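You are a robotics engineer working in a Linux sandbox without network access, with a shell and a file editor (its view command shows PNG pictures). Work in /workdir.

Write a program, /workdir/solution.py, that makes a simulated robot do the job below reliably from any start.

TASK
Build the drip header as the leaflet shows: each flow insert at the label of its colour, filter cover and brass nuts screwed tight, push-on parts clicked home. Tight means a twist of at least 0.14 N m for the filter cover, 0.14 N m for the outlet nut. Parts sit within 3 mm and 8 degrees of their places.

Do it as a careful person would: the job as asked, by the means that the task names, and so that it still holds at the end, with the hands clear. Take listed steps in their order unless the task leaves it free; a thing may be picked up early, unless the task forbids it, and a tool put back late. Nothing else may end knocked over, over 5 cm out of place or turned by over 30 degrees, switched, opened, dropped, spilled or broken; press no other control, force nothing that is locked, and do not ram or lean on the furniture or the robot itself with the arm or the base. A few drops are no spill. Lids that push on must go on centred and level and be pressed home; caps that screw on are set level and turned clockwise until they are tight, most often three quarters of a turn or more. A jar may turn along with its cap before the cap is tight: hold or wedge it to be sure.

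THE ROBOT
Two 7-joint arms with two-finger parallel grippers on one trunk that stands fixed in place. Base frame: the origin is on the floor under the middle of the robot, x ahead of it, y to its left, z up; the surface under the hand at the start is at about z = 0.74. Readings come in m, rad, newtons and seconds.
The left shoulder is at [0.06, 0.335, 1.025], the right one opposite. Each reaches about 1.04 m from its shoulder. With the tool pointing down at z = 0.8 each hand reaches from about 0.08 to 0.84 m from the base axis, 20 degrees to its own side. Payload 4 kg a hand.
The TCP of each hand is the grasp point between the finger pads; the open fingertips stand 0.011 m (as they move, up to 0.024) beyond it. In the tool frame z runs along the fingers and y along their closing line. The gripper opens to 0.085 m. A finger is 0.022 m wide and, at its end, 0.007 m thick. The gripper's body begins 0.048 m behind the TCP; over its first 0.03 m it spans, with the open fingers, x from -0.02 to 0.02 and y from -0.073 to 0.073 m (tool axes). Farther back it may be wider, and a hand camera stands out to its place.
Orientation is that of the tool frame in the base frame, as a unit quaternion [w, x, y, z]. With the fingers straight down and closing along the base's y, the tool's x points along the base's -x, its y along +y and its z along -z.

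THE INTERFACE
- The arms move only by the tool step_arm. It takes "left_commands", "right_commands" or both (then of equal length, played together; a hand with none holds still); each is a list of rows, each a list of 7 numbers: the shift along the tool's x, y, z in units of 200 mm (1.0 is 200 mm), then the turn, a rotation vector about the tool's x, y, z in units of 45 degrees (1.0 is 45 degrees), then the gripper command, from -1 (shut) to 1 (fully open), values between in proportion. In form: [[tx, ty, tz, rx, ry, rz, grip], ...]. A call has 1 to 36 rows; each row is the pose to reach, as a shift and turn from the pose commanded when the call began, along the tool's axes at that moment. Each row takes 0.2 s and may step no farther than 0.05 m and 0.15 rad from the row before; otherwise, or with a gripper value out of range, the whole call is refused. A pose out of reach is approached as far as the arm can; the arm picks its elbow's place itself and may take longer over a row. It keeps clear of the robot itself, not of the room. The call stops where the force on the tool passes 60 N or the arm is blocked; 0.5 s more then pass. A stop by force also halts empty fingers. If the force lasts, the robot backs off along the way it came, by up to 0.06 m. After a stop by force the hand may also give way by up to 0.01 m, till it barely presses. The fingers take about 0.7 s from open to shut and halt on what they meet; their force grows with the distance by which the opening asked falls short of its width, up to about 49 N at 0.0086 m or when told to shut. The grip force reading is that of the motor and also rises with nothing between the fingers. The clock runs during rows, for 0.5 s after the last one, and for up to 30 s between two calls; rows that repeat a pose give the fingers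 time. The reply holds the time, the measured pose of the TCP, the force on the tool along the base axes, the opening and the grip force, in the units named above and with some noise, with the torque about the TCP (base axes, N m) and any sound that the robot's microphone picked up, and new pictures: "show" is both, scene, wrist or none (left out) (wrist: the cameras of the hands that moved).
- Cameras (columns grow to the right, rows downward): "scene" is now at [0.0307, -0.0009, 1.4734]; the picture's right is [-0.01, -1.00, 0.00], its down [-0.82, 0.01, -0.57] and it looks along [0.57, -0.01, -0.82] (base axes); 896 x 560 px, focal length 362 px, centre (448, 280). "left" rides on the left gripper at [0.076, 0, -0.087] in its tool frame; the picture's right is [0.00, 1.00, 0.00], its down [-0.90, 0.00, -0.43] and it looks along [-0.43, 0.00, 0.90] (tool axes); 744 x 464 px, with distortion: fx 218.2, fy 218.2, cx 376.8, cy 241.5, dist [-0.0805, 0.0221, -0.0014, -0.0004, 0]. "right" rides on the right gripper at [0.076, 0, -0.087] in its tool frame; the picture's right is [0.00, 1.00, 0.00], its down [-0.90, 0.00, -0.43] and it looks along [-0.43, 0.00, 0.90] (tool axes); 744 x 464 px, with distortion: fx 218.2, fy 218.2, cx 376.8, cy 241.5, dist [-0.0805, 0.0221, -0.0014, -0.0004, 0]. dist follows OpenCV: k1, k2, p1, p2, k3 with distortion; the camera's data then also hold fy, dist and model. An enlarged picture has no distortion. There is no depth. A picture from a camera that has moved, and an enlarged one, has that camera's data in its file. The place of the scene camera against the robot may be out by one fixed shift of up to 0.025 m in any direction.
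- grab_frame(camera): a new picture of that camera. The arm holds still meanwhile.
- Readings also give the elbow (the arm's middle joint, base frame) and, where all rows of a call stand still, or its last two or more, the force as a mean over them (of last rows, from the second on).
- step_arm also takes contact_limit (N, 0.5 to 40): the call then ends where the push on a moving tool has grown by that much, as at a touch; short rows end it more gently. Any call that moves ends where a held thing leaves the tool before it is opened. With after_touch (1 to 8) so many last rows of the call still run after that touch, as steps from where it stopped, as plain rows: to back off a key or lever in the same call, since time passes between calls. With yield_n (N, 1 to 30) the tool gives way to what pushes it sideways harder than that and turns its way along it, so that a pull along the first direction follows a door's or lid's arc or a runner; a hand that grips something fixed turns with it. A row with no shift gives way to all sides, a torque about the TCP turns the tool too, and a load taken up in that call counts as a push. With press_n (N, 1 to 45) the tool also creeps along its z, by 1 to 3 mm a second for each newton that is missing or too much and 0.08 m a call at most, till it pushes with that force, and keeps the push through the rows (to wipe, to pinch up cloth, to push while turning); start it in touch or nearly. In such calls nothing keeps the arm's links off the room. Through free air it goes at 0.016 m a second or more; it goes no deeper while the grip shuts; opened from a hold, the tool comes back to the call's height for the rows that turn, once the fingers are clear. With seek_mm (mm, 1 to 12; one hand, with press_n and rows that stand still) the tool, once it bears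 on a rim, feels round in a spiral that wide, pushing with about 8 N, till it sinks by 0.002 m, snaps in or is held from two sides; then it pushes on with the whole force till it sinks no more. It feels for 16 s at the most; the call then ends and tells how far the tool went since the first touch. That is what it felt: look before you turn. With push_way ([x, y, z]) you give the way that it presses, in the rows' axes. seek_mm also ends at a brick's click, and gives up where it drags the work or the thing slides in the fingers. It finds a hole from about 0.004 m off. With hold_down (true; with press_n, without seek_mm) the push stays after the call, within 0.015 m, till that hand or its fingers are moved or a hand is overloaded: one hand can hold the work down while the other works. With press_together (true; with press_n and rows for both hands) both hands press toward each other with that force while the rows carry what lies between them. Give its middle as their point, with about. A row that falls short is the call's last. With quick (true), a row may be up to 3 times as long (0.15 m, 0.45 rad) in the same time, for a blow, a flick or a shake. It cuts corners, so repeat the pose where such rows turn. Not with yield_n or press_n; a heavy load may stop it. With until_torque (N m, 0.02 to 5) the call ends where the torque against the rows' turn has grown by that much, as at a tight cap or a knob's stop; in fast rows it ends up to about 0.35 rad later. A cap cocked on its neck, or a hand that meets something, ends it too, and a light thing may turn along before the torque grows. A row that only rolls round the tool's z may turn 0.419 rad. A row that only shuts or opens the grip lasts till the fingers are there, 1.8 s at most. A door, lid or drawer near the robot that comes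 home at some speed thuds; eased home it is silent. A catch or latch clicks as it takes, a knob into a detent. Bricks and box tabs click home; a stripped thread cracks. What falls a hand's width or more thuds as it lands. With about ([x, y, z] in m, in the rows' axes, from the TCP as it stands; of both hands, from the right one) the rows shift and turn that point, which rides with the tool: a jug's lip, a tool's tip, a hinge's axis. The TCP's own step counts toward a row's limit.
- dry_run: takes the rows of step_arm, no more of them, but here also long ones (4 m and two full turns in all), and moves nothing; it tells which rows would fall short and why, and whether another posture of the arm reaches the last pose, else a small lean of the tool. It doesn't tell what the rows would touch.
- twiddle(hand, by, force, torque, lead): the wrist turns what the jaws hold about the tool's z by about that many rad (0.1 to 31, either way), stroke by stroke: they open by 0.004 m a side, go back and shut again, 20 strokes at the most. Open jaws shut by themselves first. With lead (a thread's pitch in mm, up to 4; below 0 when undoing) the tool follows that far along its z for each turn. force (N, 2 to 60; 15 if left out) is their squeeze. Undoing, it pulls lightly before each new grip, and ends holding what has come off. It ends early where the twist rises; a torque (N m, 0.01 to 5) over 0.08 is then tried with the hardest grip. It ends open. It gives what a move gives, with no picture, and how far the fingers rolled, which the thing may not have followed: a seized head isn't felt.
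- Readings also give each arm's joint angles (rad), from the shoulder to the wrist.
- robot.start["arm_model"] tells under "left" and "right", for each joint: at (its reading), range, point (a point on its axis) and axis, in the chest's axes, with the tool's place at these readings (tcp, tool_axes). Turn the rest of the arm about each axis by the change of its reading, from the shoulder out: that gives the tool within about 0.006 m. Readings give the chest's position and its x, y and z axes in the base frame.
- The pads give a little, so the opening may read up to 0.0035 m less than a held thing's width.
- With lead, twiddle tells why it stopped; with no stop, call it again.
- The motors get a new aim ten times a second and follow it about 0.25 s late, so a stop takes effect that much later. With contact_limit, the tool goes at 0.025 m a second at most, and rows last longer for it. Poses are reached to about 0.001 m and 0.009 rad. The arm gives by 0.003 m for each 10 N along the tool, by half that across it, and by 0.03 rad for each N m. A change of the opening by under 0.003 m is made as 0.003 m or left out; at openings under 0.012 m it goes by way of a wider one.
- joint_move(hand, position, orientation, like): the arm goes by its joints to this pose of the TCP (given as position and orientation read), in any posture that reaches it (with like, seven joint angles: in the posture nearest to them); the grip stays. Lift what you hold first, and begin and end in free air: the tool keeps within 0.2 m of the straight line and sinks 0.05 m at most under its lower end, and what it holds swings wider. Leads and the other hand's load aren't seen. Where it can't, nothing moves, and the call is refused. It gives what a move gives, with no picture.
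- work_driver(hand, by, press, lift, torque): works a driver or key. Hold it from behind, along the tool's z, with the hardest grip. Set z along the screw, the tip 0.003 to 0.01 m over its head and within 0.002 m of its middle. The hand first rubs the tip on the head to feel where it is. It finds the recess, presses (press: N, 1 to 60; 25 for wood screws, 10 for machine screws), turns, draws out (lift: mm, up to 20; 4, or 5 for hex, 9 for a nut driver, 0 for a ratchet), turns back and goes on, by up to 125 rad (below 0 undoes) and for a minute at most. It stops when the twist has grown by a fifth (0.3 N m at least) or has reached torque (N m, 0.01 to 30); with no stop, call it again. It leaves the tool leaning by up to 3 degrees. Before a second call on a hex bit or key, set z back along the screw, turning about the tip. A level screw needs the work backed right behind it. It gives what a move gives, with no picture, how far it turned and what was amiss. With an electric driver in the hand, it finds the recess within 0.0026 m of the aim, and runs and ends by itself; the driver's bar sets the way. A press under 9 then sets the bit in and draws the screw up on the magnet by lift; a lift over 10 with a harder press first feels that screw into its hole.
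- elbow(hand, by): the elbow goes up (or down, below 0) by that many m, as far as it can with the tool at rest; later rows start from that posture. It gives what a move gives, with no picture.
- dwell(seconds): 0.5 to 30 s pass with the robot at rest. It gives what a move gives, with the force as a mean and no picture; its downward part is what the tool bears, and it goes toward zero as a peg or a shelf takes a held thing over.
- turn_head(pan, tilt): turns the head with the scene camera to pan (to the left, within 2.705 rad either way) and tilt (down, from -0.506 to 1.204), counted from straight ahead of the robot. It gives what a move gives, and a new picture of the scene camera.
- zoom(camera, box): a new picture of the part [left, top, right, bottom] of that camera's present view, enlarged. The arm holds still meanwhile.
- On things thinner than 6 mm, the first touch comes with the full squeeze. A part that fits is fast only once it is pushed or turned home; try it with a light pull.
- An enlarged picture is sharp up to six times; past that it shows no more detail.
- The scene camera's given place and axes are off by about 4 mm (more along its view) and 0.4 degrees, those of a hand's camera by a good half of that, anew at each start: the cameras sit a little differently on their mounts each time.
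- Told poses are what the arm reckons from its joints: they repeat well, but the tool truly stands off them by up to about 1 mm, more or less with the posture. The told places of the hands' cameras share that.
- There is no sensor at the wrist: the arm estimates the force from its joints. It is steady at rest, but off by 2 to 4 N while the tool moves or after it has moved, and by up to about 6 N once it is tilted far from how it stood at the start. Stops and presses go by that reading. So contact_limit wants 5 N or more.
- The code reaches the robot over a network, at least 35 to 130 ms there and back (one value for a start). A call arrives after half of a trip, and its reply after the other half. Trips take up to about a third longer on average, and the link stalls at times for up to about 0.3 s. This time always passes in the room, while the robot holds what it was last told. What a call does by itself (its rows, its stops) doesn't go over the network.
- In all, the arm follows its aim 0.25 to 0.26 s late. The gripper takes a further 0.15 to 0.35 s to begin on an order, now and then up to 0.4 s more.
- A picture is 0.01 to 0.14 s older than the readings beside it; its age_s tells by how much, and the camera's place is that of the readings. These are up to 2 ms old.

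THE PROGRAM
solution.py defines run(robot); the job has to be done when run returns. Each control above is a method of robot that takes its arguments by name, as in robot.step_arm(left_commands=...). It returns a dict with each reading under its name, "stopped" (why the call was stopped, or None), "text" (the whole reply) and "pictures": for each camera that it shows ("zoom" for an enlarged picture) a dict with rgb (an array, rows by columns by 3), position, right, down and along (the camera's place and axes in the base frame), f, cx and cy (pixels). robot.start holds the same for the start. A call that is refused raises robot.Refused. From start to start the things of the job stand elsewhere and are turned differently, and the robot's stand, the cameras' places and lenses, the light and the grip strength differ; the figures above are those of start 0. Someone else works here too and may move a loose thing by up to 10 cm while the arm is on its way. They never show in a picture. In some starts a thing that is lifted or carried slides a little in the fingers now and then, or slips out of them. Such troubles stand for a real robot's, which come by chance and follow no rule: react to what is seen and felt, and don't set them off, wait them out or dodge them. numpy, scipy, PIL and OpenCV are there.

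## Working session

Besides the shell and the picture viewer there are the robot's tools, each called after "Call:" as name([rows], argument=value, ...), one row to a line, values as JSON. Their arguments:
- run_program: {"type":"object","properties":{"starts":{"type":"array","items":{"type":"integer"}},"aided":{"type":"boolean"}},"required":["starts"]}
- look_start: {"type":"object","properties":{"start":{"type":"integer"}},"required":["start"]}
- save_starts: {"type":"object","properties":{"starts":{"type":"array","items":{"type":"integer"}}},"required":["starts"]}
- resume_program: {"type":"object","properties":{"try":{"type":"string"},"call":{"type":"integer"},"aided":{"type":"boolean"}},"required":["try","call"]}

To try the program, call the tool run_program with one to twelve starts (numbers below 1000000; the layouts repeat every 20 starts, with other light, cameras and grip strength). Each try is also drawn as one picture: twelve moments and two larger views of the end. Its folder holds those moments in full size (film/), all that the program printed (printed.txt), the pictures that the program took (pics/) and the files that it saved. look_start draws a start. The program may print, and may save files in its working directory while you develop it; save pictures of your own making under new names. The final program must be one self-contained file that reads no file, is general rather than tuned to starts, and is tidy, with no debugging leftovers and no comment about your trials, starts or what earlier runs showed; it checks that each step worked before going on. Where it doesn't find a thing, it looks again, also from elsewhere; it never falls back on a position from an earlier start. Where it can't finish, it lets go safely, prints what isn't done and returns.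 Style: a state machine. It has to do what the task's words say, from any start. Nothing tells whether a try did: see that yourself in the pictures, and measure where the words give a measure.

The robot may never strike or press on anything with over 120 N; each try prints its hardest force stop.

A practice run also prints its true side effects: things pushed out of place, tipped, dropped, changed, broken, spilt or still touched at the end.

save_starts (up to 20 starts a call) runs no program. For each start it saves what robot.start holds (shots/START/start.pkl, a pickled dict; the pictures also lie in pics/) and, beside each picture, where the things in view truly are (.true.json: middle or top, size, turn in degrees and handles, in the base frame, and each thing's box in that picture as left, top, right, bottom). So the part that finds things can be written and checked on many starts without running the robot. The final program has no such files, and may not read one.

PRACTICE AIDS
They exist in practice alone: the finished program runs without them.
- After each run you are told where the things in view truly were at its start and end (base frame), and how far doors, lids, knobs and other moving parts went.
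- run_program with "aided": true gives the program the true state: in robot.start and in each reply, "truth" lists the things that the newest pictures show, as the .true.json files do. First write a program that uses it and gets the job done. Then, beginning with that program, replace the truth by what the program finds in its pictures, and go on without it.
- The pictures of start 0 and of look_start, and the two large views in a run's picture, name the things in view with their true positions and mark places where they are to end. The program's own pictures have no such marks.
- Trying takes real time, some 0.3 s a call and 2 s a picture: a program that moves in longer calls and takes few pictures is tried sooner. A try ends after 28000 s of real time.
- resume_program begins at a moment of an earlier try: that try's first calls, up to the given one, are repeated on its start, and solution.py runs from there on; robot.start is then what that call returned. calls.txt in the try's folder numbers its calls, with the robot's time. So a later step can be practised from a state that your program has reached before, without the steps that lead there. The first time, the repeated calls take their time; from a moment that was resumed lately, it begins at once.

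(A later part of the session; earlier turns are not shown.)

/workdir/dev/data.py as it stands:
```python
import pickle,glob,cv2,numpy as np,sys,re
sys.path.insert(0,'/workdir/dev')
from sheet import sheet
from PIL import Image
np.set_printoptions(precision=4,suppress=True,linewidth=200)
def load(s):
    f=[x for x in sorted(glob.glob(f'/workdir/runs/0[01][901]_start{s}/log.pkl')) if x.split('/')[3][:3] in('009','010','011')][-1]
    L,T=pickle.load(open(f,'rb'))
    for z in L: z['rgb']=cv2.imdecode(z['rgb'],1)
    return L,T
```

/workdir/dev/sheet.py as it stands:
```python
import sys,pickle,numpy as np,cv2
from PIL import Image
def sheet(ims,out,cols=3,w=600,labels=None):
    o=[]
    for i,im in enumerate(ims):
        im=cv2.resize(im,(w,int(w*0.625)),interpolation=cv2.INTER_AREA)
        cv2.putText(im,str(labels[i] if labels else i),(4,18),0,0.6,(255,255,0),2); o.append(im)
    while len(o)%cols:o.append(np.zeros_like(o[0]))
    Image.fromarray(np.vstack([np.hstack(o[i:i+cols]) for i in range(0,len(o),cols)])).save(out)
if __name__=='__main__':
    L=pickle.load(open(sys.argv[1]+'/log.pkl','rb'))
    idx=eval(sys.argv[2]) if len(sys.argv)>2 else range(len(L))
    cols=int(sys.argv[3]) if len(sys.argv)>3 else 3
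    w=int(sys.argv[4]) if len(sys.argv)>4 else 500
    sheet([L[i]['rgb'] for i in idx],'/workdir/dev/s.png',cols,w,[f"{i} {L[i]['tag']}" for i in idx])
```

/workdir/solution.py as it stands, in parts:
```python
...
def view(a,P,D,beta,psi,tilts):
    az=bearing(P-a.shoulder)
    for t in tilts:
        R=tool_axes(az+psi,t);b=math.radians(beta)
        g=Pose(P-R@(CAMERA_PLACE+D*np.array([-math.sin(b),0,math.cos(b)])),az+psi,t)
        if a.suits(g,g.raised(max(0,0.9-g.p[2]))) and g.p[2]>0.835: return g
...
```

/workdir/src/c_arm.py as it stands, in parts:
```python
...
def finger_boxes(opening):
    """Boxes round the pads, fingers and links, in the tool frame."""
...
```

View /workdir/dev/s.png

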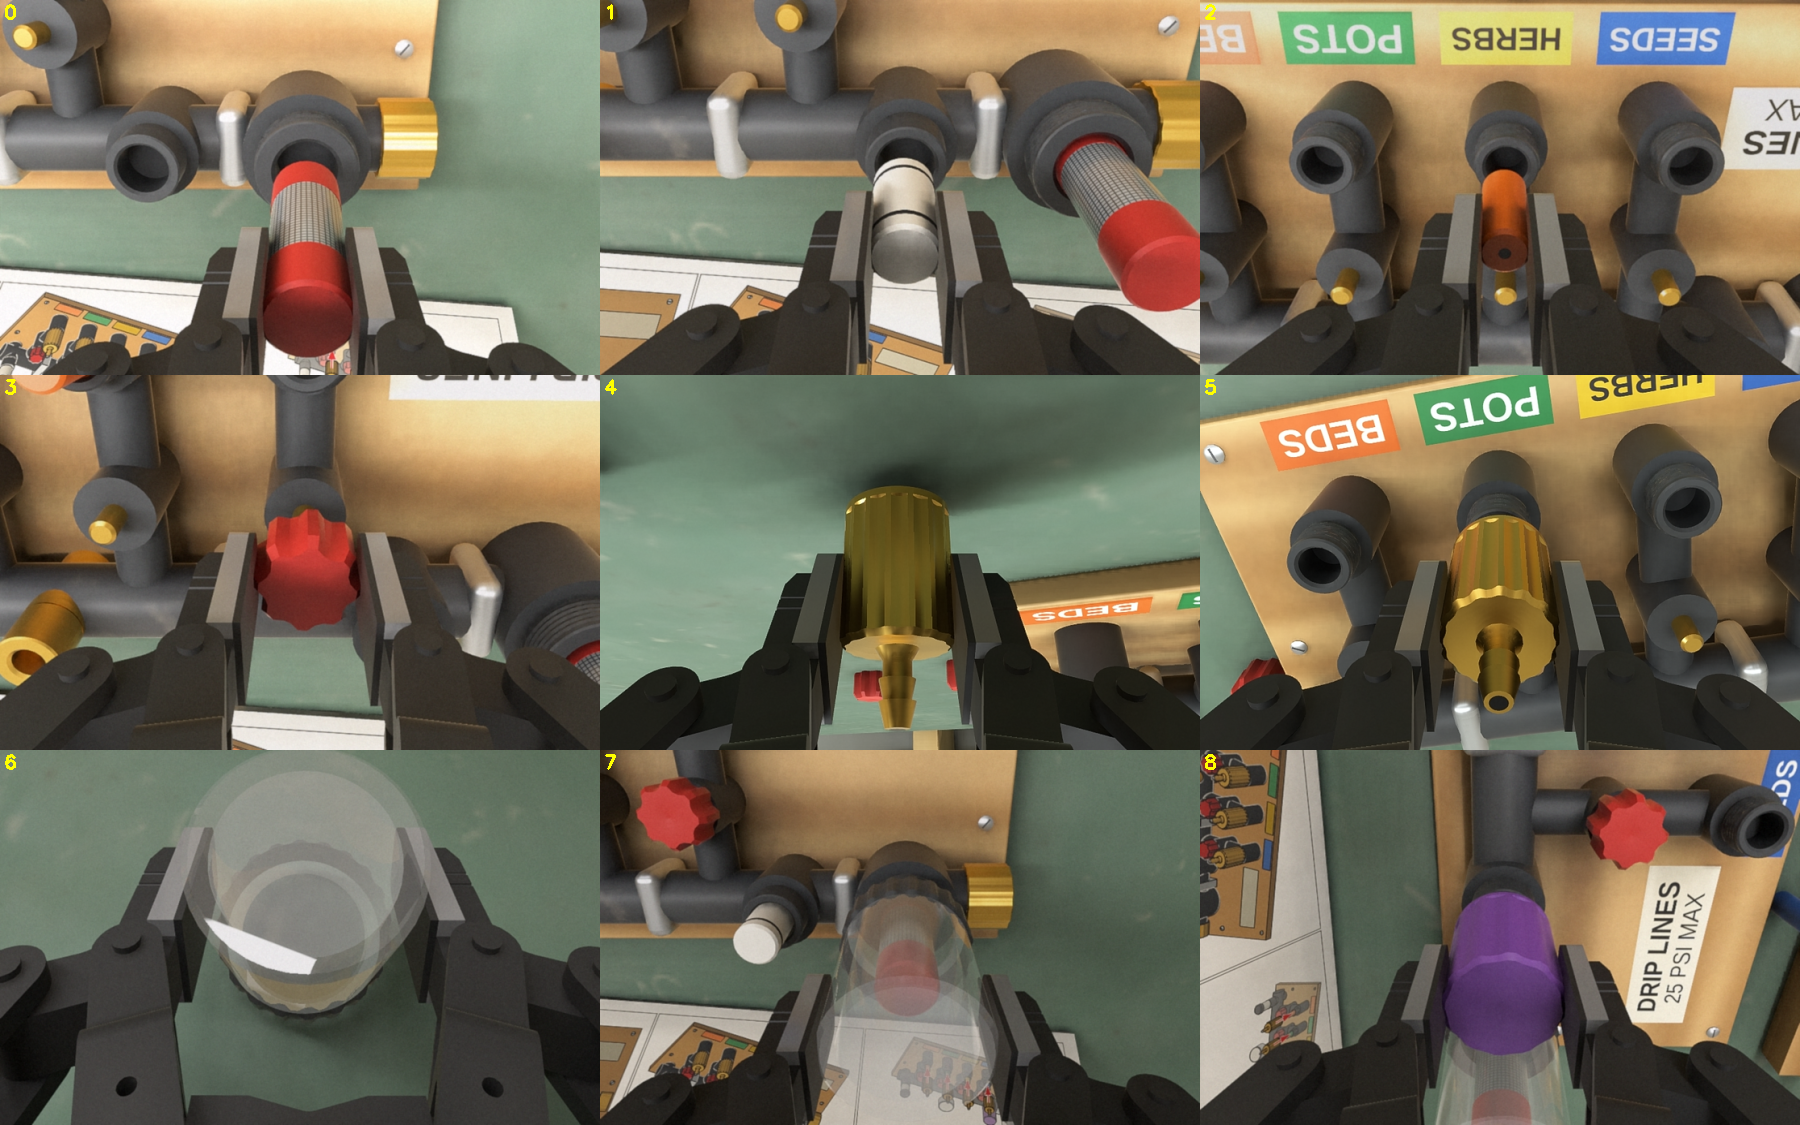

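```bash
cd /workdir; cat > src/a_geom.py <<'EOF'
import itertools
import math
from collections import Counter
from dataclasses import dataclass, field, replace
from functools import cached_property, lru_cache

import cv2
import numpy as np
from scipy.spatial.transform import Rotation

MM = 0.001
TABLE_Z = 0.74
UP = np.array([0.0, 0.0, 1.0])
HANDS = ("left", "right")


class Trouble(Exception):
    """A step did not go as planned."""


# ---------------------------------------------------------------- geometry

def norm(v):
    return np.linalg.norm(v, axis=-1)


def unit(v):
    return v / np.maximum(norm(v), 1e-12)[..., None]


def dot(a, b):
    return np.sum(a * b, axis=-1)


def angle(a, b):
    """The angle between unit vectors, in degrees."""
    return np.degrees(np.arccos(np.clip(dot(a, b), -1.0, 1.0)))


def heading(degrees):
    """The level unit vector that points this many degrees left of straight ahead."""
    a = np.radians(degrees)
    return np.stack([np.cos(a), np.sin(a), np.zeros_like(a)], axis=-1)


def leaning(yaw, lean):
    """The unit vector that leans from upright toward this heading."""
    return math.sin(math.radians(lean)) * heading(yaw) + math.cos(math.radians(lean)) * UP


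def bearing(v):
    return np.degrees(np.arctan2(v[..., 1], v[..., 0]))


def wrap(degrees):
    return (degrees + 180.0) % 360.0 - 180.0


def turn(rotation_vector):
    return Rotation.from_rotvec(rotation_vector).as_matrix()


def across(axis):
    """Two unit vectors square to the axis and to each other."""
    first = unit(np.cross(UP if abs(axis[2]) < 0.9 else [0.0, 1.0, 0.0], axis))
    return first, np.cross(axis, first)


def circle(count):
    """Unit vectors evenly round the z axis."""
    return heading(np.arange(count) * 360.0 / count)


def box_points(low, high, spacing):
    """Points on the faces of a box."""
    ticks = [np.linspace(a, b, int(np.ceil((b - a) / spacing)) + 1) for a, b in zip(low, high)]
    grid = np.stack(np.meshgrid(*ticks), axis=-1).reshape(-1, 3)
    return grid[np.any(np.isclose(grid, low) | np.isclose(grid, high), axis=1)]


@dataclass(frozen=True, eq=False)
class Frame:
    """A place p and three axes (columns)."""
    p: np.ndarray
    axes: np.ndarray = field(default_factory=lambda: np.eye(3))

    @staticmethod
    def along(p, axis):
        """A frame whose z is this axis."""
        return Frame(np.asarray(p, float), np.column_stack([*across(axis), axis]))

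    @staticmethod
    def level(p, yaw):
        return Frame(np.asarray(p, float), turn(math.radians(yaw) * UP))

    @property
    def z(self):
        return self.axes[:, 2]

    def to_base(self, points):
        return self.p + points @ self.axes.T

    def to_local(self, points):
        return (points - self.p) @ self.axes

    def __matmul__(self, other):
        return Frame(self.to_base(other.p), self.axes @ other.axes)

    @property
    def inverse(self):
        return Frame(-self.p @ self.axes, self.axes.T)

    def shifted(self, by):
        return Frame(self.p + by, self.axes)

    def raised(self, by):
        return self.shifted(by * UP)

    def turned(self, rotation_vector, about):
        rotation = turn(rotation_vector)
        return Frame(about + rotation @ (self.p - about), rotation @ self.axes)
EOF
cat > src/b_solids.py <<'EOF'


# ---------------------------------------------------------------- solids

class Lathe:
    """A solid of revolution round its z axis.

    The outline runs from the foot to the top as (height, radius, colour up to the next point), in mm.
    """

    def __init__(self, *outline):
        self.s, self.r = MM * np.array([point[:2] for point in outline], float).T
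        self.colours = np.array([point[2] for point in outline[:-1]])
        self.low, self.high, self.radius = self.s.min(), self.s.max(), self.r.max()
        self.corners = box_points((-self.radius, -self.radius, self.low),
                                  (self.radius, self.radius, self.high), 1.0)

    def cast(self, origin, rays):
        """How far each ray runs before it meets the solid, and the face that it meets."""
        depth, face = np.full(len(rays), np.inf), np.zeros(len(rays), int)
        a, b, c = dot(rays[:, :2], rays[:, :2]), rays[:, :2] @ origin[:2], origin[:2] @ origin[:2]
        rise = rays[:, 2] + 1e-12
        for k, (s0, s1, r0, r1) in enumerate(zip(self.s, self.s[1:], self.r, self.r[1:])):
            if s0 == s1:
                t = (s0 - origin[2]) / rise
                square = (a * t + 2.0 * b) * t + c
                hit = (square - r0 * r0) * (square - r1 * r1) <= 0.0
            else:
                slope = (r1 - r0) / (s1 - s0)
                start = r0 + slope * (origin[2] - s0)
                qa, qb = a - (slope * rise) ** 2 + 1e-12, b - slope * start * rise
                root = qb * qb - qa * (c - start * start)
                t = (-qb - np.sign(s1 - s0) * np.sqrt(np.maximum(root, 0.0))) / qa
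                s = origin[2] + t * rise
                hit = (root > 0.0) & ((s - s0) * (s - s1) <= 0.0)
            hit &= (t > 0.0) & (t < depth)
            depth[hit], face[hit] = t[hit], k
        return depth, face

    def edges(self, origin, spacing):
        """Points on the rims and on the outline as seen from origin, with their tangents."""
        points, tangents = [], []
        for s, r in zip(self.s, self.r):
            spokes = circle(int(2.0 * np.pi * r / spacing) + 8 * (r > 0.0))
            points.append(r * spokes + s * UP)
            tangents.append(np.cross(UP, spokes))
        for s0, s1, r0, r1 in zip(self.s, self.s[1:], self.r, self.r[1:]):
            if s1 - s0 < spacing:
                continue
            cosine = (r0 + (r1 - r0) / (s1 - s0) * (origin[2] - s0)) / (norm(origin[:2]) + 1e-9)
            share = shares(s1 - s0, spacing)
            for side in (-1.0, 1.0) if abs(cosine) < 0.95 else ():
                spoke = heading(bearing(origin) + side * math.degrees(math.acos(cosine)))
                run = (r1 - r0) * spoke + (s1 - s0) * UP
                points.append(r0 * spoke + s0 * UP + share * run)
                tangents.append(np.tile(unit(run), (len(share), 1)))
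        return np.vstack(points), np.vstack(tangents)

    @cached_property
    def drums(self):
        """Cylinders (foot, top, radius) that together enclose the solid."""
        walls = [(s0, s1, max(r0, r1))
                 for s0, s1, r0, r1 in zip(self.s, self.s[1:], self.r, self.r[1:]) if s1 > s0]
        drums = [list(walls[0])]
        for s0, s1, r in walls[1:]:
            if abs(r - drums[-1][2]) < 1.0 * MM:
                drums[-1][1:] = max(s1, drums[-1][1]), max(r, drums[-1][2])
            else:
                drums.append([s0, s1, r])
        return drums

    def gap(self, points):
        """The distance of each point from the solid; below zero inside it."""
        radius = np.hypot(points[:, 0], points[:, 1])
        return np.min([outside(np.column_stack([radius - r, np.abs(points[:, 2] - (s0 + s1) / 2.0)
                                                - (s1 - s0) / 2.0]))
                       for s0, s1, r in self.drums], axis=0)

    @cached_property
    def skin(self):
        """Points all over the outside."""
        return np.vstack([r * circle(20) + s * UP for s0, s1, r in self.drums
                          for s in np.linspace(s0, s1, int((s1 - s0) / 0.008) + 2)])


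class Block:
    """A box between two corners, in mm."""

    def __init__(self, low, high, colour):
        self.low, self.high = MM * np.array(low, float), MM * np.array(high, float)
        self.colours = np.full(3, colour)
        self.corners = np.array(list(itertools.product(*zip(self.low, self.high))))

    def cast(self, origin, rays):
        first, second = (self.low - origin) / (rays + 1e-12), (self.high - origin) / (rays + 1e-12)
        entries = np.minimum(first, second)
        entry, leave = entries.max(axis=1), np.maximum(first, second).min(axis=1)
        return np.where((entry < leave) & (entry > 0.0), entry, np.inf), entries.argmax(axis=1)

    def edges(self, origin, spacing):
        points, tangents = [], []
        for a, b in itertools.combinations(self.corners, 2):
            if np.count_nonzero(b - a) == 1 and norm(b - a) > 3.0 * spacing:
                points.append(a + shares(norm(b - a), 2.0 * spacing) * (b - a))
                tangents.append(np.tile(unit(b - a), (len(points[-1]), 1)))
        return np.vstack(points), np.vstack(tangents)

    def gap(self, points):
        return outside(np.maximum(self.low - points, points - self.high))


def shares(length, spacing):
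    count = int(length / spacing)
    return (np.arange(count)[:, None] + 0.5) / count


def outside(excess):
    return norm(np.maximum(excess, 0.0)) + np.minimum(excess.max(axis=1), 0.0)


@dataclass(frozen=True, eq=False)
class Solid:
    """A shape at its place. Only exact ones are traced in pictures."""
    shape: object
    frame: Frame
    exact: bool = True

    def carried(self, frame):
        return Solid(self.shape, frame @ self.frame, self.exact)

    @cached_property
    def corners(self):
        return self.frame.to_base(self.shape.corners)

    @cached_property
    def ball(self):
        middle = self.corners.mean(axis=0)
        return middle, norm(self.corners[0] - middle)

    def cast(self, origin, rays):
        return self.shape.cast(self.frame.to_local(origin), rays @ self.frame.axes)


def cast(solids, origin, rays):
    """For each ray: how far it runs, the solid (-1: none) and face that it meets, and the colour."""
    depth = np.full(len(rays), np.inf)
    which, face, colour = np.full((3, len(rays)), -1)
    for k, solid in enumerate(solids):
        toward, radius = solid.ball[0] - origin, solid.ball[1]
        near = np.flatnonzero((rays @ toward) ** 2 > toward @ toward - radius * radius)
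        if len(near):
            run, met = solid.cast(origin, rays[near])
            first = run < depth[near]
            near, met = near[first], met[first]
            depth[near], which[near], face[near] = run[first], k, met
            colour[near] = solid.shape.colours[met]
    return depth, which, face, colour


def clearance(points, solids, most=0.02):
    """The least distance between the points and the solids, counted up to `most`."""
    low, high = points.min(axis=0) - most, points.max(axis=0) + most
    for solid in solids:
        own_low, own_high = solid.corners.min(axis=0), solid.corners.max(axis=0)
        if np.all(own_low < high) and np.all(own_high > low):
            near = points[np.all((points > own_low - most) & (points < own_high + most), axis=1)]
            if len(near):
                most = min(most, solid.shape.gap(solid.frame.to_local(near)).min())
                if most < 0.0:
                    break
    return most
EOF
cat > src/c_things.py <<'EOF'


# ---------------------------------------------------------------- the things of the job

MAT, WOOD, DARK, HOLE, WHITE, GLASS, GREY, BRASS, RED, PURPLE, BLUE, YELLOW, GREEN, ORANGE = range(14)
EOF
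cat > dev/model0.py <<'EOF'
# parametrised models for calibration
HP=dict(bu0=-43,bu1=120,bv0=-145,bv1=236,bz=12,
 ov=30,ov2=90,o_r=14,o_h=44,o_nr=10.5,o_top=58,o_br=7,
 su=52,v_r=13,v_h=47.5,s_r=4,s_top=60,s_ch=1,
 b_r=9,b_z=30,mu=98,m_r=13,m_z=30,mv0=-135,mv1=212,in_r=17,in_v=232,
 fv=185,f_r=24,f_h=52,f_nr=19,f_top=66,f_br=11.4,
 cv=125,c_r0=13,c_r=17,c_h0=44,c_h=50,c_nr=13.4,c_top=64,c_br=9.4,
 gv=0,g_r=11,g_top=64,g_br=5.4,vv=-120,ve_r=12,ve_top=64,ve_br=6.9,
 lu0=-37.5,lu1=-20.5,lw=24,pu0=-17,pu1=15,pv0=120,pv1=218)
def header(P):
    p=type('P',(),P)
    def at(u,v,z=0): return Frame(MM*np.array([u,v,z],float))
    def sock(r,h,nr,top,br,c=DARK): return Lathe((p.bz,r,c),(h,r,c),(h,nr,c),(top,nr,c),(top,br,HOLE),(top-14,br,HOLE),(top-14,0,HOLE))
    S=[Solid(Block((p.bu0,p.bv0,0),(p.bu1,p.bv1,p.bz),WOOD),at(0,0))]
    S.append(Solid(Block((p.pu0,p.pv0,p.bz),(p.pu1,p.pv1,p.bz+.1),WHITE),at(0,0)))
    for v,c in zip((p.ov2,p.ov,-p.ov,-p.ov2),(BLUE,YELLOW,GREEN,ORANGE)):
        S.append(Solid(sock(p.o_r,p.o_h,p.o_nr,p.o_top,p.o_br),at(0,v)))
        S.append(Solid(Lathe((p.bz,p.v_r,DARK),(p.v_h,p.v_r,DARK),(p.v_h,p.s_r,BRASS),(p.s_top-p.s_ch,p.s_r,BRASS),(p.s_top,p.s_r-p.s_ch,BRASS),(p.s_top,0,0)),at(p.su,v)))
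        S.append(Solid(Lathe((5,p.b_r,DARK),(p.mu,p.b_r,DARK)),Frame.along(at(0,v,p.b_z).p,heading(0))))
        S.append(Solid(Block((p.lu0,-p.lw,p.bz),(p.lu1,p.lw,p.bz+.1),c),at(0,v)))
    S.append(Solid(Lathe((p.mv0,0,DARK),(p.mv0,p.m_r,DARK),(p.mv1,p.m_r,BRASS),(p.mv1,p.in_r,BRASS),(p.in_v,p.in_r,BRASS),(p.in_v,0,0)),Frame.along(at(p.mu,0,p.m_z).p,heading(90))))
    S.append(Solid(sock(p.f_r,p.f_h,p.f_nr,p.f_top,p.f_br),at(p.mu,p.fv)))
    S.append(Solid(Lathe((p.bz,p.c_r0,DARK),(p.c_h0,p.c_r,DARK),(p.c_h,p.c_r,DARK),(p.c_h,p.c_nr,DARK),(p.c_top,p.c_nr,DARK),(p.c_top,p.c_br,HOLE),(p.c_top-14,p.c_br,HOLE),(p.c_top-14,0,0)),at(p.mu,p.cv)))
    S.append(Solid(Lathe((p.bz,p.g_r,BRASS),(p.g_top,p.g_r,BRASS),(p.g_top,p.g_br,BRASS),(p.g_top-14,p.g_br,BRASS),(p.g_top-14,0,0)),at(p.mu,p.gv)))
    S.append(Solid(Lathe((p.bz,p.ve_r,DARK),(p.ve_top,p.ve_r,DARK),(p.ve_top,p.ve_br,HOLE),(p.ve_top-14,p.ve_br,HOLE),(p.ve_top-14,0,0)),at(p.mu,p.vv)))
    for v in(155,60,-60): S.append(Solid(Block((-17,-4.5,p.bz),(17,4.5,48),GREY),at(p.mu,v),False))
    return S
EOF
cat > dev/core.py <<'EOF'
import glob as _g
for _f in sorted(_g.glob('/workdir/src/[a-z]_*.py')): exec(compile(open(_f).read(),_f,'exec'))
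EOF
mv src/c_arm.py dev/old_c_arm.py
cat > src/d_view.py <<'EOF'


# ---------------------------------------------------------------- pictures

class View:
    """An enlarged picture with its camera's place."""

    def __init__(self, picture, camera, tool):
        self.rgb, self.camera, self.tool = picture["rgb"].astype(np.float32), camera, tool
        self.told = Frame(np.array(picture["position"], float),
                          np.array([picture[k] for k in ("right", "down", "along")], float).T)
        self.f, self.middle = picture["f"], np.array([picture["cx"], picture["cy"]]) - 0.5
        self.size = np.array(self.rgb.shape[1::-1])

    @property
    def eye(self):
        return self.told @ self.camera.mount

    def project(self, points):
        local = self.eye.to_local(points)
        return self.middle + self.f * local[..., :2] / np.maximum(local[..., 2:], 0.01)

    def rays(self, pixels):
        local = np.concatenate([(pixels - self.middle) / self.f, np.ones_like(pixels[..., :1])], -1)
        return unit(local @ self.eye.axes.T)

    def on_level(self, pixels, z):
        """Where the pixels' rays meet this height."""
        rays = self.rays(np.asarray(pixels, float))
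        return self.eye.p + rays * (z - self.eye.p[2]) / np.minimum(rays[..., 2:], -0.05)

    def shows(self, pixels, margin=0.0):
        return np.all((pixels >= margin) & (pixels <= self.size - 1 - margin), axis=-1)

    def sample(self, pixels):
        """The colours at rows of pixels."""
        return cv2.remap(self.rgb, pixels.astype(np.float32), None, cv2.INTER_LINEAR,
                         borderMode=cv2.BORDER_REPLICATE)
EOF
cat > dev/vis.py <<'EOF'
import sys; sys.path.insert(0,'/workdir/dev')
from core import *
from data import load,sheet,Image,pickle
class Cam:
    def __init__(s): s.mount=Frame(np.zeros(3)); s.mat=None
def mkview(z,cam):
    v=View(z,cam,Frame(z['tcp'],z['R']) if 'tcp' in z else None); v.z=z; return v
def overlay(v,solids,occ=(),k=1,gamma=0.75,col=(0,255,255)):
    im=(255*(v.rgb/255)**gamma).astype(np.uint8)
    if k!=1: im=cv2.resize(im,None,fx=k,fy=k,interpolation=cv2.INTER_CUBIC)
    o=v.eye.p
    for s in solids:
        P,T=s.shape.edges(s.frame.to_local(o),0.0015);P=s.frame.to_base(P)
        d=cast(list(solids)+list(occ),o,unit(P-o))[0]
        for p in v.project(P[d>norm(P-o)-0.0015]):
            if v.shows(p): cv2.circle(im,(int((p[0]+.5)*k*16-8),int((p[1]+.5)*k*16-8)),10,col,-1,cv2.LINE_AA,4)
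    return im
EOF
cat > dev/t1.py <<'EOF'
from vis import *
exec(open('/workdir/dev/model0.py').read())
L=pickle.load(open('/workdir/runs/005_start0/log.pkl','rb'))
ims=[]
for i in (3,7,27,31):
    z=L[i];x=np.load(f"/workdir/dev/he_{z['hand']}_0.5.npy");M=np.array([z['right'],z['down'],z['along']]).T
    c=Cam();c.mount=Frame(M.T@z['R']@x[:3],M.T@z['R']@turn(x[3:6])@z['R'].T@M)
    H=Frame(np.array([.625,-.0648,.74]))
    ims.append(overlay(mkview(z,c),[s.carried(H) for s in header(HP)],k=1.25))
sheet(ims,'/workdir/dev/s.png',2,930)
EOF
cd dev; python t1.py
```

```text
(no output)
```

View /workdir/dev/s.png

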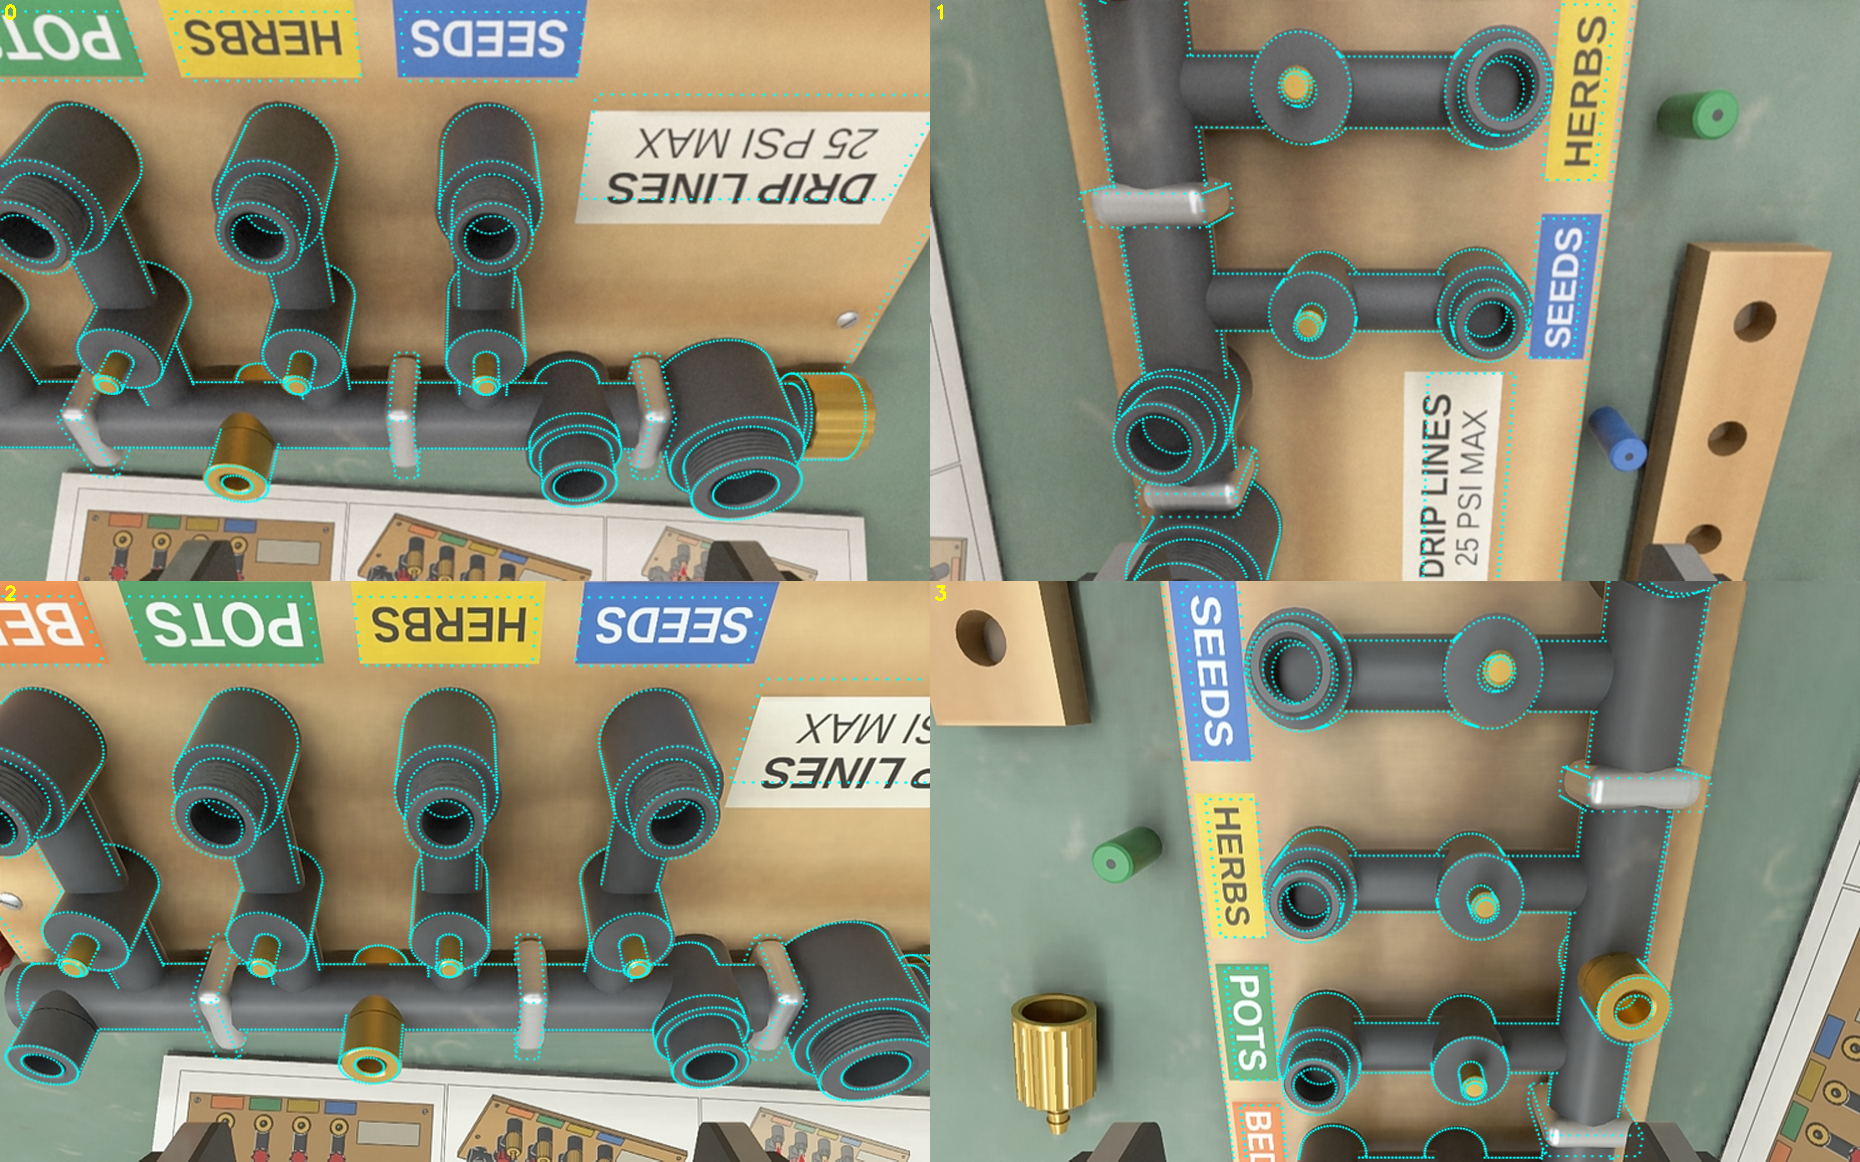

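```bash
cd /workdir; cat > src/d_view.py <<'EOF'


# ---------------------------------------------------------------- pictures

MAT_RGB = np.array([100.0, 130.0, 113.0])
# For each colour one or more clusters: middle and spread of (ln r/g, ln b/g, ln brightness).
SHADES = {
    MAT: [(-0.24, -0.13, 0.0, 0.04, 0.04, 0.25)],
    WOOD: [(0.25, -0.4, 0.3, 0.08, 0.15, 0.35)],
    DARK: [(0.0, 0.04, -0.5, 0.06, 0.08, 0.3)],
    HOLE: [(0.0, 0.04, -1.1, 0.06, 0.08, 0.3)],
    WHITE: [(0.0, 0.0, 0.5, 0.05, 0.06, 0.25)],
    GLASS: [(-0.05, -0.02, 0.2, 0.05, 0.05, 0.2)],
    GREY: [(0.0, 0.0, 0.0, 0.06, 0.06, 0.35)],
    BRASS: [(0.25, -1.0, 0.1, 0.12, 0.3, 0.4)],
    RED: [(1.1, 0.0, 0.0, 0.25, 0.1, 0.35)],
    PURPLE: [(0.5, 0.8, 0.0, 0.15, 0.2, 0.35)],
    BLUE: [(-0.5, 0.55, 0.0, 0.2, 0.15, 0.35)],
    YELLOW: [(0.15, -1.1, 0.3, 0.08, 0.25, 0.3)],
    GREEN: [(-0.8, -0.5, -0.1, 0.2, 0.15, 0.35)],
    ORANGE: [(0.7, -0.6, 0.2, 0.15, 0.2, 0.35)]}
ANY_COLOUR = -3.0


def shade(rgb):
    """The ratios of red and blue to green and the brightness against the mat's, as logarithms."""
    red, green, blue = np.moveaxis(np.log(rgb + 8.0), -1, 0)
    return np.stack([red - green, blue - green, np.maximum(np.maximum(red, green), blue) - 4.93], -1)


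def likeness(shades, colour):
    """The log likelihood of the shades under this colour."""
    best = None
    for cluster in np.array(SHADES[colour], np.float32):
        misfit = np.square((shades - cluster[:3]) / cluster[3:]) @ np.ones(3, np.float32)
        value = -np.log(cluster[3:].prod() * 16.0) - 5.5 * np.log1p(misfit / 8.0)
        best = value if best is None else np.maximum(best, value)
    return best


class Camera:
    """What is known of one camera: its error on the mount, and how it sees the green mat."""

    def __init__(self):
        self.mount = Frame(np.zeros(3))
        self.mat = MAT_RGB

    def balanced(self, rgb):
        """The picture in the colours that it would have if the mat looked as usual."""
        pixels = rgb[::4, ::4].reshape(-1, 3).astype(np.float32)
        red, blue, light = shade(pixels).T
        green = (red < -0.07) & (red > -0.5) & (red + blue < -0.14) & (blue > -0.35) & (light > -0.7)
        if green.mean() > 0.2:
            self.mat = np.median(pixels[green & (light >= np.median(light[green]))], axis=0)
        return rgb * (MAT_RGB / self.mat).astype(np.float32)


@dataclass(eq=False)
class View:
    """An enlarged picture, the camera's place as it was told, and the hand that is in the way."""
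    rgb: np.ndarray
    f: float
    middle: np.ndarray
    told: Frame
    camera: Camera
    hand: list = field(default_factory=list)

    @staticmethod
    def of(picture, camera, hand=()):
        axes = np.array([picture[k] for k in ("right", "down", "along")], float).T
        return View(camera.balanced(picture["rgb"]), picture["f"],
                    np.array([picture["cx"], picture["cy"]]) - 0.5,
                    Frame(np.array(picture["position"], float), axes), camera, list(hand))

    def reduced(self, factor):
        height, width = np.array(self.rgb.shape[:2]) // factor
        rgb = cv2.resize(self.rgb[:height * factor, :width * factor], (int(width), int(height)),
                         interpolation=cv2.INTER_AREA)
        return replace(self, rgb=rgb, f=self.f / factor, middle=(self.middle + 0.5) / factor - 0.5)

    @property
    def size(self):
        return np.array(self.rgb.shape[1::-1])

    @property
    def eye(self):
        return self.told @ self.camera.mount

    def project(self, points):
        local = self.eye.to_local(points)
        return self.middle + self.f * local[..., :2] / np.maximum(local[..., 2:], 0.01)

    def scale(self, points):
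        """Pixels to the metre at these points."""
        return self.f / np.maximum(self.eye.to_local(points)[..., 2], 0.01)

    def rays(self, pixels):
        level = (pixels - self.middle) / self.f
        return unit(np.concatenate([level, np.ones_like(level[..., :1])], -1) @ self.eye.axes.T)

    def on_level(self, pixels, z):
        """Where the pixels' rays meet this height."""
        rays = self.rays(pixels)
        return self.eye.p + rays * (z - self.eye.p[2]) / np.minimum(rays[..., 2:], -0.05)

    def shows(self, pixels, margin=0.0):
        return np.all((pixels >= margin) & (pixels <= self.size - 1 - margin), axis=-1)

    def sample(self, pixels):
        """The colours at rows of pixels."""
        return cv2.remap(self.rgb, pixels.astype(np.float32), None, cv2.INTER_LINEAR,
                         borderMode=cv2.BORDER_REPLICATE)

    def window(self, points, margin=0):
        """The rows and columns of the picture that hold these points."""
        pixels = self.project(points)
        low = np.clip(np.floor(pixels.min(axis=0)) - margin, 0, self.size).astype(int)
        high = np.clip(np.ceil(pixels.max(axis=0)) + margin + 1, 0, self.size).astype(int)
        return np.s_[low[1]:high[1], low[0]:high[0]]

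    def pixels(self, window):
        return np.moveaxis(np.mgrid[window][::-1], 0, -1).astype(float)

    def draw(self, solids, window):
        """The depth and colour (-1: none) that the solids give to a window of the picture."""
        pixels = self.pixels(window)
        depth, _, _, colour = cast(solids, self.eye.p, self.rays(pixels.reshape(-1, 2)))
        return depth.reshape(pixels.shape[:2]), colour.reshape(pixels.shape[:2])


# ---------------------------------------------------------------- fitting solids to edges

class Trace:
    """The visible edges of some solids, each point with the picture's edges that cross its normal."""

    def __init__(self, view, solids, others, span, spacing, near=None):
        self.view, origin = view, view.eye.p
        points, tangents, owner = self._edge_points(solids, spacing)
        keep = view.shows(view.project(points), 3.0)
        if near is not None:
            keep &= norm(points - near[0]) < near[1]
        points, tangents, owner = points[keep], tangents[keep], owner[keep]
        side = 0.3 * MM * unit(np.cross(points - origin, tangents))
        both = np.vstack([points + side, points - side]) - origin
        depth, which, face, colour = (
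            values.reshape(2, -1) for values in cast([*solids, *others, *view.hand], origin, unit(both)))
        inner, index = np.argmin(np.where(which == owner, depth, np.inf), axis=0), np.arange(len(owner))
        keep = ((depth.min(axis=0) > norm(points - origin) - 4.0 * MM) & (which[inner, index] == owner)
                & ((which[0] != which[1]) | (face[0] != face[1])))
        self.source = np.flatnonzero(keep)
        self.points = points[keep]
        self.pixels = view.project(self.points)
        along = unit(view.project(self.points + 1e-4 * tangents[keep]) - self.pixels)
        outward = view.project(self.points + side[keep] * (2 * inner[keep, None] - 1)) - self.pixels
        self.normals = along[:, ::-1] * [1.0, -1.0]
        self.normals *= np.sign(dot(self.normals, outward))[:, None]
        self.scale = view.scale(self.points)
        inside, beyond = colour[inner, index][keep], np.maximum(colour[1 - inner, index][keep], MAT)
        self.telling = inside != beyond
        self.offsets = self.strength = np.zeros((0, 1))
        if len(self.points):
            self._measure(along, inside, beyond, int(span * self.scale.mean()) + 6)

    def _edge_points(self, solids, spacing):
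        lists = [[np.zeros((0, 3)), np.zeros((0, 3)), np.zeros(0, int)]]
        for k, solid in enumerate(solids):
            if solid.exact:
                points, tangents = solid.shape.edges(solid.frame.to_local(self.view.eye.p), spacing)
                lists.append([solid.frame.to_base(points), tangents @ solid.frame.axes.T,
                              np.full(len(points), k)])
        return [np.concatenate(column) for column in zip(*lists)]

    def _measure(self, along, inside, beyond, reach):
        steps = np.arange(-reach, reach + 1)
        line = self.pixels[:, None] + steps[:, None] * self.normals[:, None]
        rgb = np.mean([self.view.sample(line + k * along[:, None]) for k in (-1.0, 0.0, 1.0)], axis=0)
        shades, own, other = shade(rgb), np.zeros(line.shape[:2]), np.zeros(line.shape[:2])
        for colour in set(inside) | set(beyond):
            own[inside == colour] = likeness(shades[inside == colour], colour)
            other[beyond == colour] = likeness(shades[beyond == colour], colour)
        within = 1.0 / (1.0 + np.exp(other - own) + np.exp(ANY_COLOUR - own))
        agreement = (within[:, :-6] + within[:, 1:-5]) * (2.0 - within[:, 5:-1] - within[:, 6:]) / 4.0
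        slope = norm(rgb[:, 2:] - rgb[:, :-2])
        before, peak, after = slope[:, 1:-3], slope[:, 2:-2], slope[:, 3:-1]
        contrast = peak ** 2 / (peak ** 2 + (6.0 + 0.06 * norm(rgb[:, 3:-3])) ** 2)
        self.strength = (contrast * np.where(self.telling[:, None], 0.1 + 0.9 * agreement, 0.2)
                         * ((peak > before) & (peak >= after) & self.view.shows(line[:, 3:-3])))
        bend = np.minimum(before - 2.0 * peak + after, -1e-6)
        self.offsets = steps[3:-3] + np.clip(0.5 * (before - after) / bend, -0.5, 0.5)

    def rates(self, twists, about):
        """How fast each point moves along its normal, in pixels, with each twist (shift, turn)."""
        motion = twists[:, None, :3] + np.cross(twists[:, None, 3:], self.points - about)
        return dot(self.view.project(self.points + 1e-3 * motion) - self.pixels, self.normals).T * 1e3

    def pull(self, moved, width):
        """Where the picture's edges near the moved points lie, and how firmly each point is held."""
        width = np.maximum(width * self.scale, 0.8)[:, None]
        weights = self.strength * np.exp(-0.5 * ((self.offsets - moved[:, None]) / width) ** 2)
        total = weights.sum(axis=1)
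        return dot(weights, self.offsets) / (total + 1e-9), np.minimum(total, 1.0)


def freedom(shifts=(), turns=()):
    """Twists from the shifts (m) and turns (rad) that are to be expected."""
    return np.array([[*v, 0.0, 0.0, 0.0] for v in shifts] + [[0.0, 0.0, 0.0, *v] for v in turns]
                    ).reshape(-1, 6)


def fit(solids, frame, twists, views, others=(), span=3.0 * MM, near=None, mount=freedom(),
        spacing=1.5 * MM):
    """Moves a body of solids by the twists until its edges lie on those of the pictures.

    Twists in `mount` also move the views' camera on its mount. Gives the body's new frame and
    the share of its edges that was found.
    """
    camera, count = views[0].camera, len(twists)
    x = np.zeros(count + len(mount))
    about = near[0] if near else frame.to_base(np.mean([solid.ball[0] for solid in solids], axis=0))
    start, first_mount, found = frame, camera.mount, 0.0
    for reach in (span, max(span / 3.0, MM), MM):
        placed = [solid.carried(frame) for solid in solids]
        traces = [Trace(view, placed, others, reach, spacing, near) for view in views]
        traces = [trace for trace in traces if len(trace.points)]
        if sum(trace.telling.sum() for trace in traces) < 10:
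            return start, 0.0
        rates = np.vstack([np.hstack([
            trace.rates(twists, about),
            -trace.rates((mount.reshape(-1, 3) @ trace.view.eye.axes.T).reshape(-1, 6),
                         trace.view.eye.p)]) for trace in traces])
        splits, step = np.cumsum([len(trace.points) for trace in traces])[:-1], np.zeros_like(x)
        for width in np.geomspace(reach / 2.0, 0.25 * MM, 10):
            target, hold = np.hstack([trace.pull(moved, width) for trace, moved
                                      in zip(traces, np.split(rates @ step, splits))])
            weighted = rates.T * hold / (1.5 + (width * traces[0].scale.mean()) ** 2)
            step = np.linalg.solve(weighted @ rates + np.eye(len(x)), weighted @ target - x)
        x += step
        move, slip = x[:count] @ twists, x[count:] @ mount
        frame = start.turned(move[3:], about).shifted(move[:3])
        camera.mount = first_mount @ Frame(slip[:3], turn(slip[3:]))
        found = np.mean(hold[np.concatenate([trace.telling for trace in traces])] > 0.25)
    return frame, found
EOF
cat > dev/calh.py <<'EOF'
from vis import *
import time
exec(open('/workdir/dev/model0.py').read())
HP.update(pu0=-11,pu1=23,pv0=117,pv1=215,lu0=-39,lw=25,bu1=122,m_r=13.5,in_v=234)
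try: HP.update(pickle.load(open('hp.pkl','rb')))
except Exception: pass
O={0:(.625,-.065),1:(.625,-.015),2:(.625,.035),4:(.675,-.115),5:(.625,.035),7:(.625,-.065),8:(.675,-.015),9:(.625,-.015),12:(.725,-.115),14:(.625,-.065),16:(.675,-.065),17:(.675,-.065),18:(.625,.035),19:(.675,-.065)}
def fingers(z):
    w=z['w']; T=Frame(z['tcp'],z['R'])
    return [Solid(Block(a/MM,b/MM,DARK),T,False) for a,b in finger_boxes(w)]
exec(open('old_c_arm.py').read().split('# ---------------------------------------------------------------- one arm')[0])
def mk(z,c): 
    v=View.of(z,c,fingers(z) if 'tcp' in z else ()); v.z=z; return v
HF=freedom([(.01,0,0),(0,.01,0),(0,0,.002)],[(0,0,.03)])
MF=freedom(np.eye(3)*.003,np.eye(3)*.005)
if __name__=='__main__':
  res={}
  for s in map(int,sys.argv[1:]):
    L,T=load(s); S=header(HP)
    for h in HANDS:
        c=Camera(); t0=time.time()
        for z in L:
            if z['hand']==h and z['tag']!='board': c.balanced(z['rgb']);break
        V=[mk(z,c) for z in L if z['hand']==h and z['tag']=='board']
        best=[]
        for x in(.625,.675,.725):
            for y in(.035,-.015,-.065,-.115):
                sc=0;H=Frame(np.array([x,y,.74]))
                for v in V[:3]:
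                    r=v.reduced(8);d,col=r.draw([q.carried(H) for q in S],np.s_[0:r.size[1],0:r.size[0]]);sh=shade(r.rgb);col=np.maximum(col,0)
                    sc+=sum(np.maximum(likeness(sh[col==k],k),-3).sum() for k in set(col.ravel()))
                best.append((sc,x,y))
        _,x,y=max(best)
        H,q=fit(S,Frame(np.array([x,y,.74])),HF,V,span=7*MM,mount=MF,spacing=3*MM)
        H,q=fit(S,H,HF,V,span=2*MM,mount=MF,spacing=3*MM)
        print(s,h,len(V),(H.p-[x,y,.74])/MM,x,y,round(bearing(H.axes[:,0]),2),round(q,2),c.mount.p/MM,np.degrees(Rotation.from_matrix(c.mount.axes).as_rotvec()),round(time.time()-t0,1),flush=True)
        pickle.dump((H.p,H.axes,c.mount.p,c.mount.axes,c.mat),open(f'cal_{s}_{h}.pkl','wb'))
EOF
cd dev; export OMP_NUM_THREADS=1 OPENBLAS_NUM_THREADS=1; (python calh.py 0 1 2 4 5 7 8 > a.txt 2>&1 &  python calh.py 9 12 14 16 17 18 19 > b.txt 2>&1; wait); cat a.txt b.txt
```

```text
0 left 6 [-1.1956 -0.4151  0.7257] 0.625 -0.065 -0.06 0.57 [-0.8431  1.7635 -1.7997] [ 0.2903 -0.2128  0.0532] 0.9
0 right 6 [-0.4144  0.8992  0.2496] 0.625 -0.065 0.06 0.63 [ 0.3182  0.2259 -3.4106] [ 0.0334  0.0744 -0.0495] 0.9
1 left 6 [-1.1748 -0.5624  1.3982] 0.625 -0.015 0.16 0.6 [-0.9735  0.4767 -2.6746] [ 0.1083 -0.0701 -0.0649] 0.9
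1 right 6 [-0.7884  0.0198  0.2519] 0.625 -0.015 -0.03 0.61 [ 0.5625 -1.9622  4.4362] [0.1748 0.0342 0.0397] 0.9
2 left 6 [-2.2029 -0.6257  0.7603] 0.625 -0.015 -0.14 0.6 [-1.0542 -0.5057 -0.4715] [-0.1155  0.1495  0.0154] 0.9
2 right 6 [-1.3552 -1.1502  0.0645] 0.625 -0.015 -0.26 0.64 [1.6239 0.5494 3.0251] [0.2155 0.2524 0.1952] 0.9
4 left 6 [-2.9409 -0.0607  0.704 ] 0.675 -0.115 -0.26 0.53 [ 1.4287 -0.658  -0.8662] [ 0.024  -0.1184  0.3314] 0.7
4 right 6 [-2.1885 -1.9186 -0.5453] 0.675 -0.115 0.09 0.59 [ 0.3519 -0.0613 -4.7759] [-0.0526  0.0946 -0.0419] 0.8
5 left 6 [-1.5335 -0.1309  1.7882] 0.625 0.035 0.1 0.61 [-1.0133  0.1309  2.655 ] [ 0.1486  0.1441 -0.0494] 0.9
5 right 6 [-1.7605 -1.6952 -0.6561] 0.625 0.035 -0.29 0.63 [ 1.3787 -0.7524  1.7194] [0.1448 0.1535 0.0303] 0.8
7 left 6 [-0.5146  1.447   1.9687] 0.625 -0.065 0.09 0.55 [0.5939 1.8571 2.5429] [ 0.2164 -0.0187  0.0387] 0.8
7 right 6 [-2.5828  0.1896  0.1081] 0.625 -0.065 -0.08 0.62 [ 2.4374  0.2074 -0.006 ] [-0.0057 -0.2685  0.0166] 0.9
8 left 6 [-1.8208 -0.4129  0.4882] 0.675 -0.015 0.06 0.55 [0.7927 0.7101 4.2649] [-0.1512 -0.0201 -0.077 ] 0.9
8 right 6 [-0.9409 -0.809  -0.3621] 0.675 -0.015 0.01 0.64 [ 0.349  -0.1267  3.474 ] [ 0.131  -0.0334  0.2706] 0.8
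9 left 6 [-1.5473 -0.1694  0.7693] 0.625 -0.065 -0.11 0.59 [ 0.7795 -0.9369 -0.1905] [ 0.141  -0.2702  0.0005] 0.9
9 right 6 [-0.6685  0.3497  0.013 ] 0.625 -0.065 -0.02 0.56 [ 1.433   0.8704 -3.8492] [ 0.0866 -0.3564 -0.0194] 0.9
12 left 6 [-2.6081 -0.3087  0.8625] 0.725 -0.115 -0.17 0.6 [-0.4193 -0.3205 -3.0554] [ 0.2522 -0.1278  0.0117] 0.7
12 right 6 [-1.5961 -1.5769  0.12  ] 0.725 -0.115 -0.1 0.67 [1.4832 1.5603 3.2836] [0.2924 0.094  0.1337] 0.7
14 left 6 [-2.026   0.0889  0.5048] 0.625 -0.065 0.05 0.57 [-0.1462 -1.2928  0.9796] [ 0.0757 -0.3492  0.0884] 0.9
14 right 6 [-2.9523  0.1887  0.1569] 0.625 -0.065 0.46 0.6 [-0.8897 -0.6712  0.4441] [ 0.1364  0.0865 -0.411 ] 0.9
16 left 6 [-1.4509 -0.9936  0.0913] 0.675 -0.065 0.03 0.6 [-3.8017 -0.8369  5.4859] [-0.1658 -0.0067 -0.1024] 0.8
16 right 6 [-0.5474 -0.6908  0.6428] 0.675 -0.065 0.23 0.61 [-1.8498 -0.0481 -2.5324] [ 0.2787  0.2499 -0.0077] 0.9
17 left 6 [-1.3878 -0.7313  0.3599] 0.675 -0.015 -0.11 0.6 [ 3.2592 -1.7562  4.0886] [ 0.0046 -0.1732  0.071 ] 0.8
17 right 6 [-0.1302 -0.5196  0.1258] 0.675 -0.015 -0.12 0.66 [-1.8013  1.3506  0.0398] [-0.0441 -0.0072  0.0345] 0.9
18 left 6 [-1.2426 -0.0091  0.5709] 0.625 -0.015 -0.08 0.58 [0.5558 0.1966 4.9336] [-0.0639 -0.072   0.2151] 0.9
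18 right 6 [-0.816   0.1294 -0.5684] 0.625 -0.015 -0.13 0.61 [2.5161 0.6264 1.5238] [ 0.15   -0.0294 -0.0416] 0.9
19 left 6 [-1.0468  0.0187  0.8705] 0.625 -0.015 0.02 0.58 [-0.5217 -1.4276 -1.4678] [ 0.0512 -0.0674 -0.0748] 0.9
19 right 6 [-1.2254  0.0851  0.0038] 0.625 -0.015 -0.26 0.57 [ 0.1442 -1.2476  0.4571] [-0.0602 -0.0283  0.3325] 0.9
```

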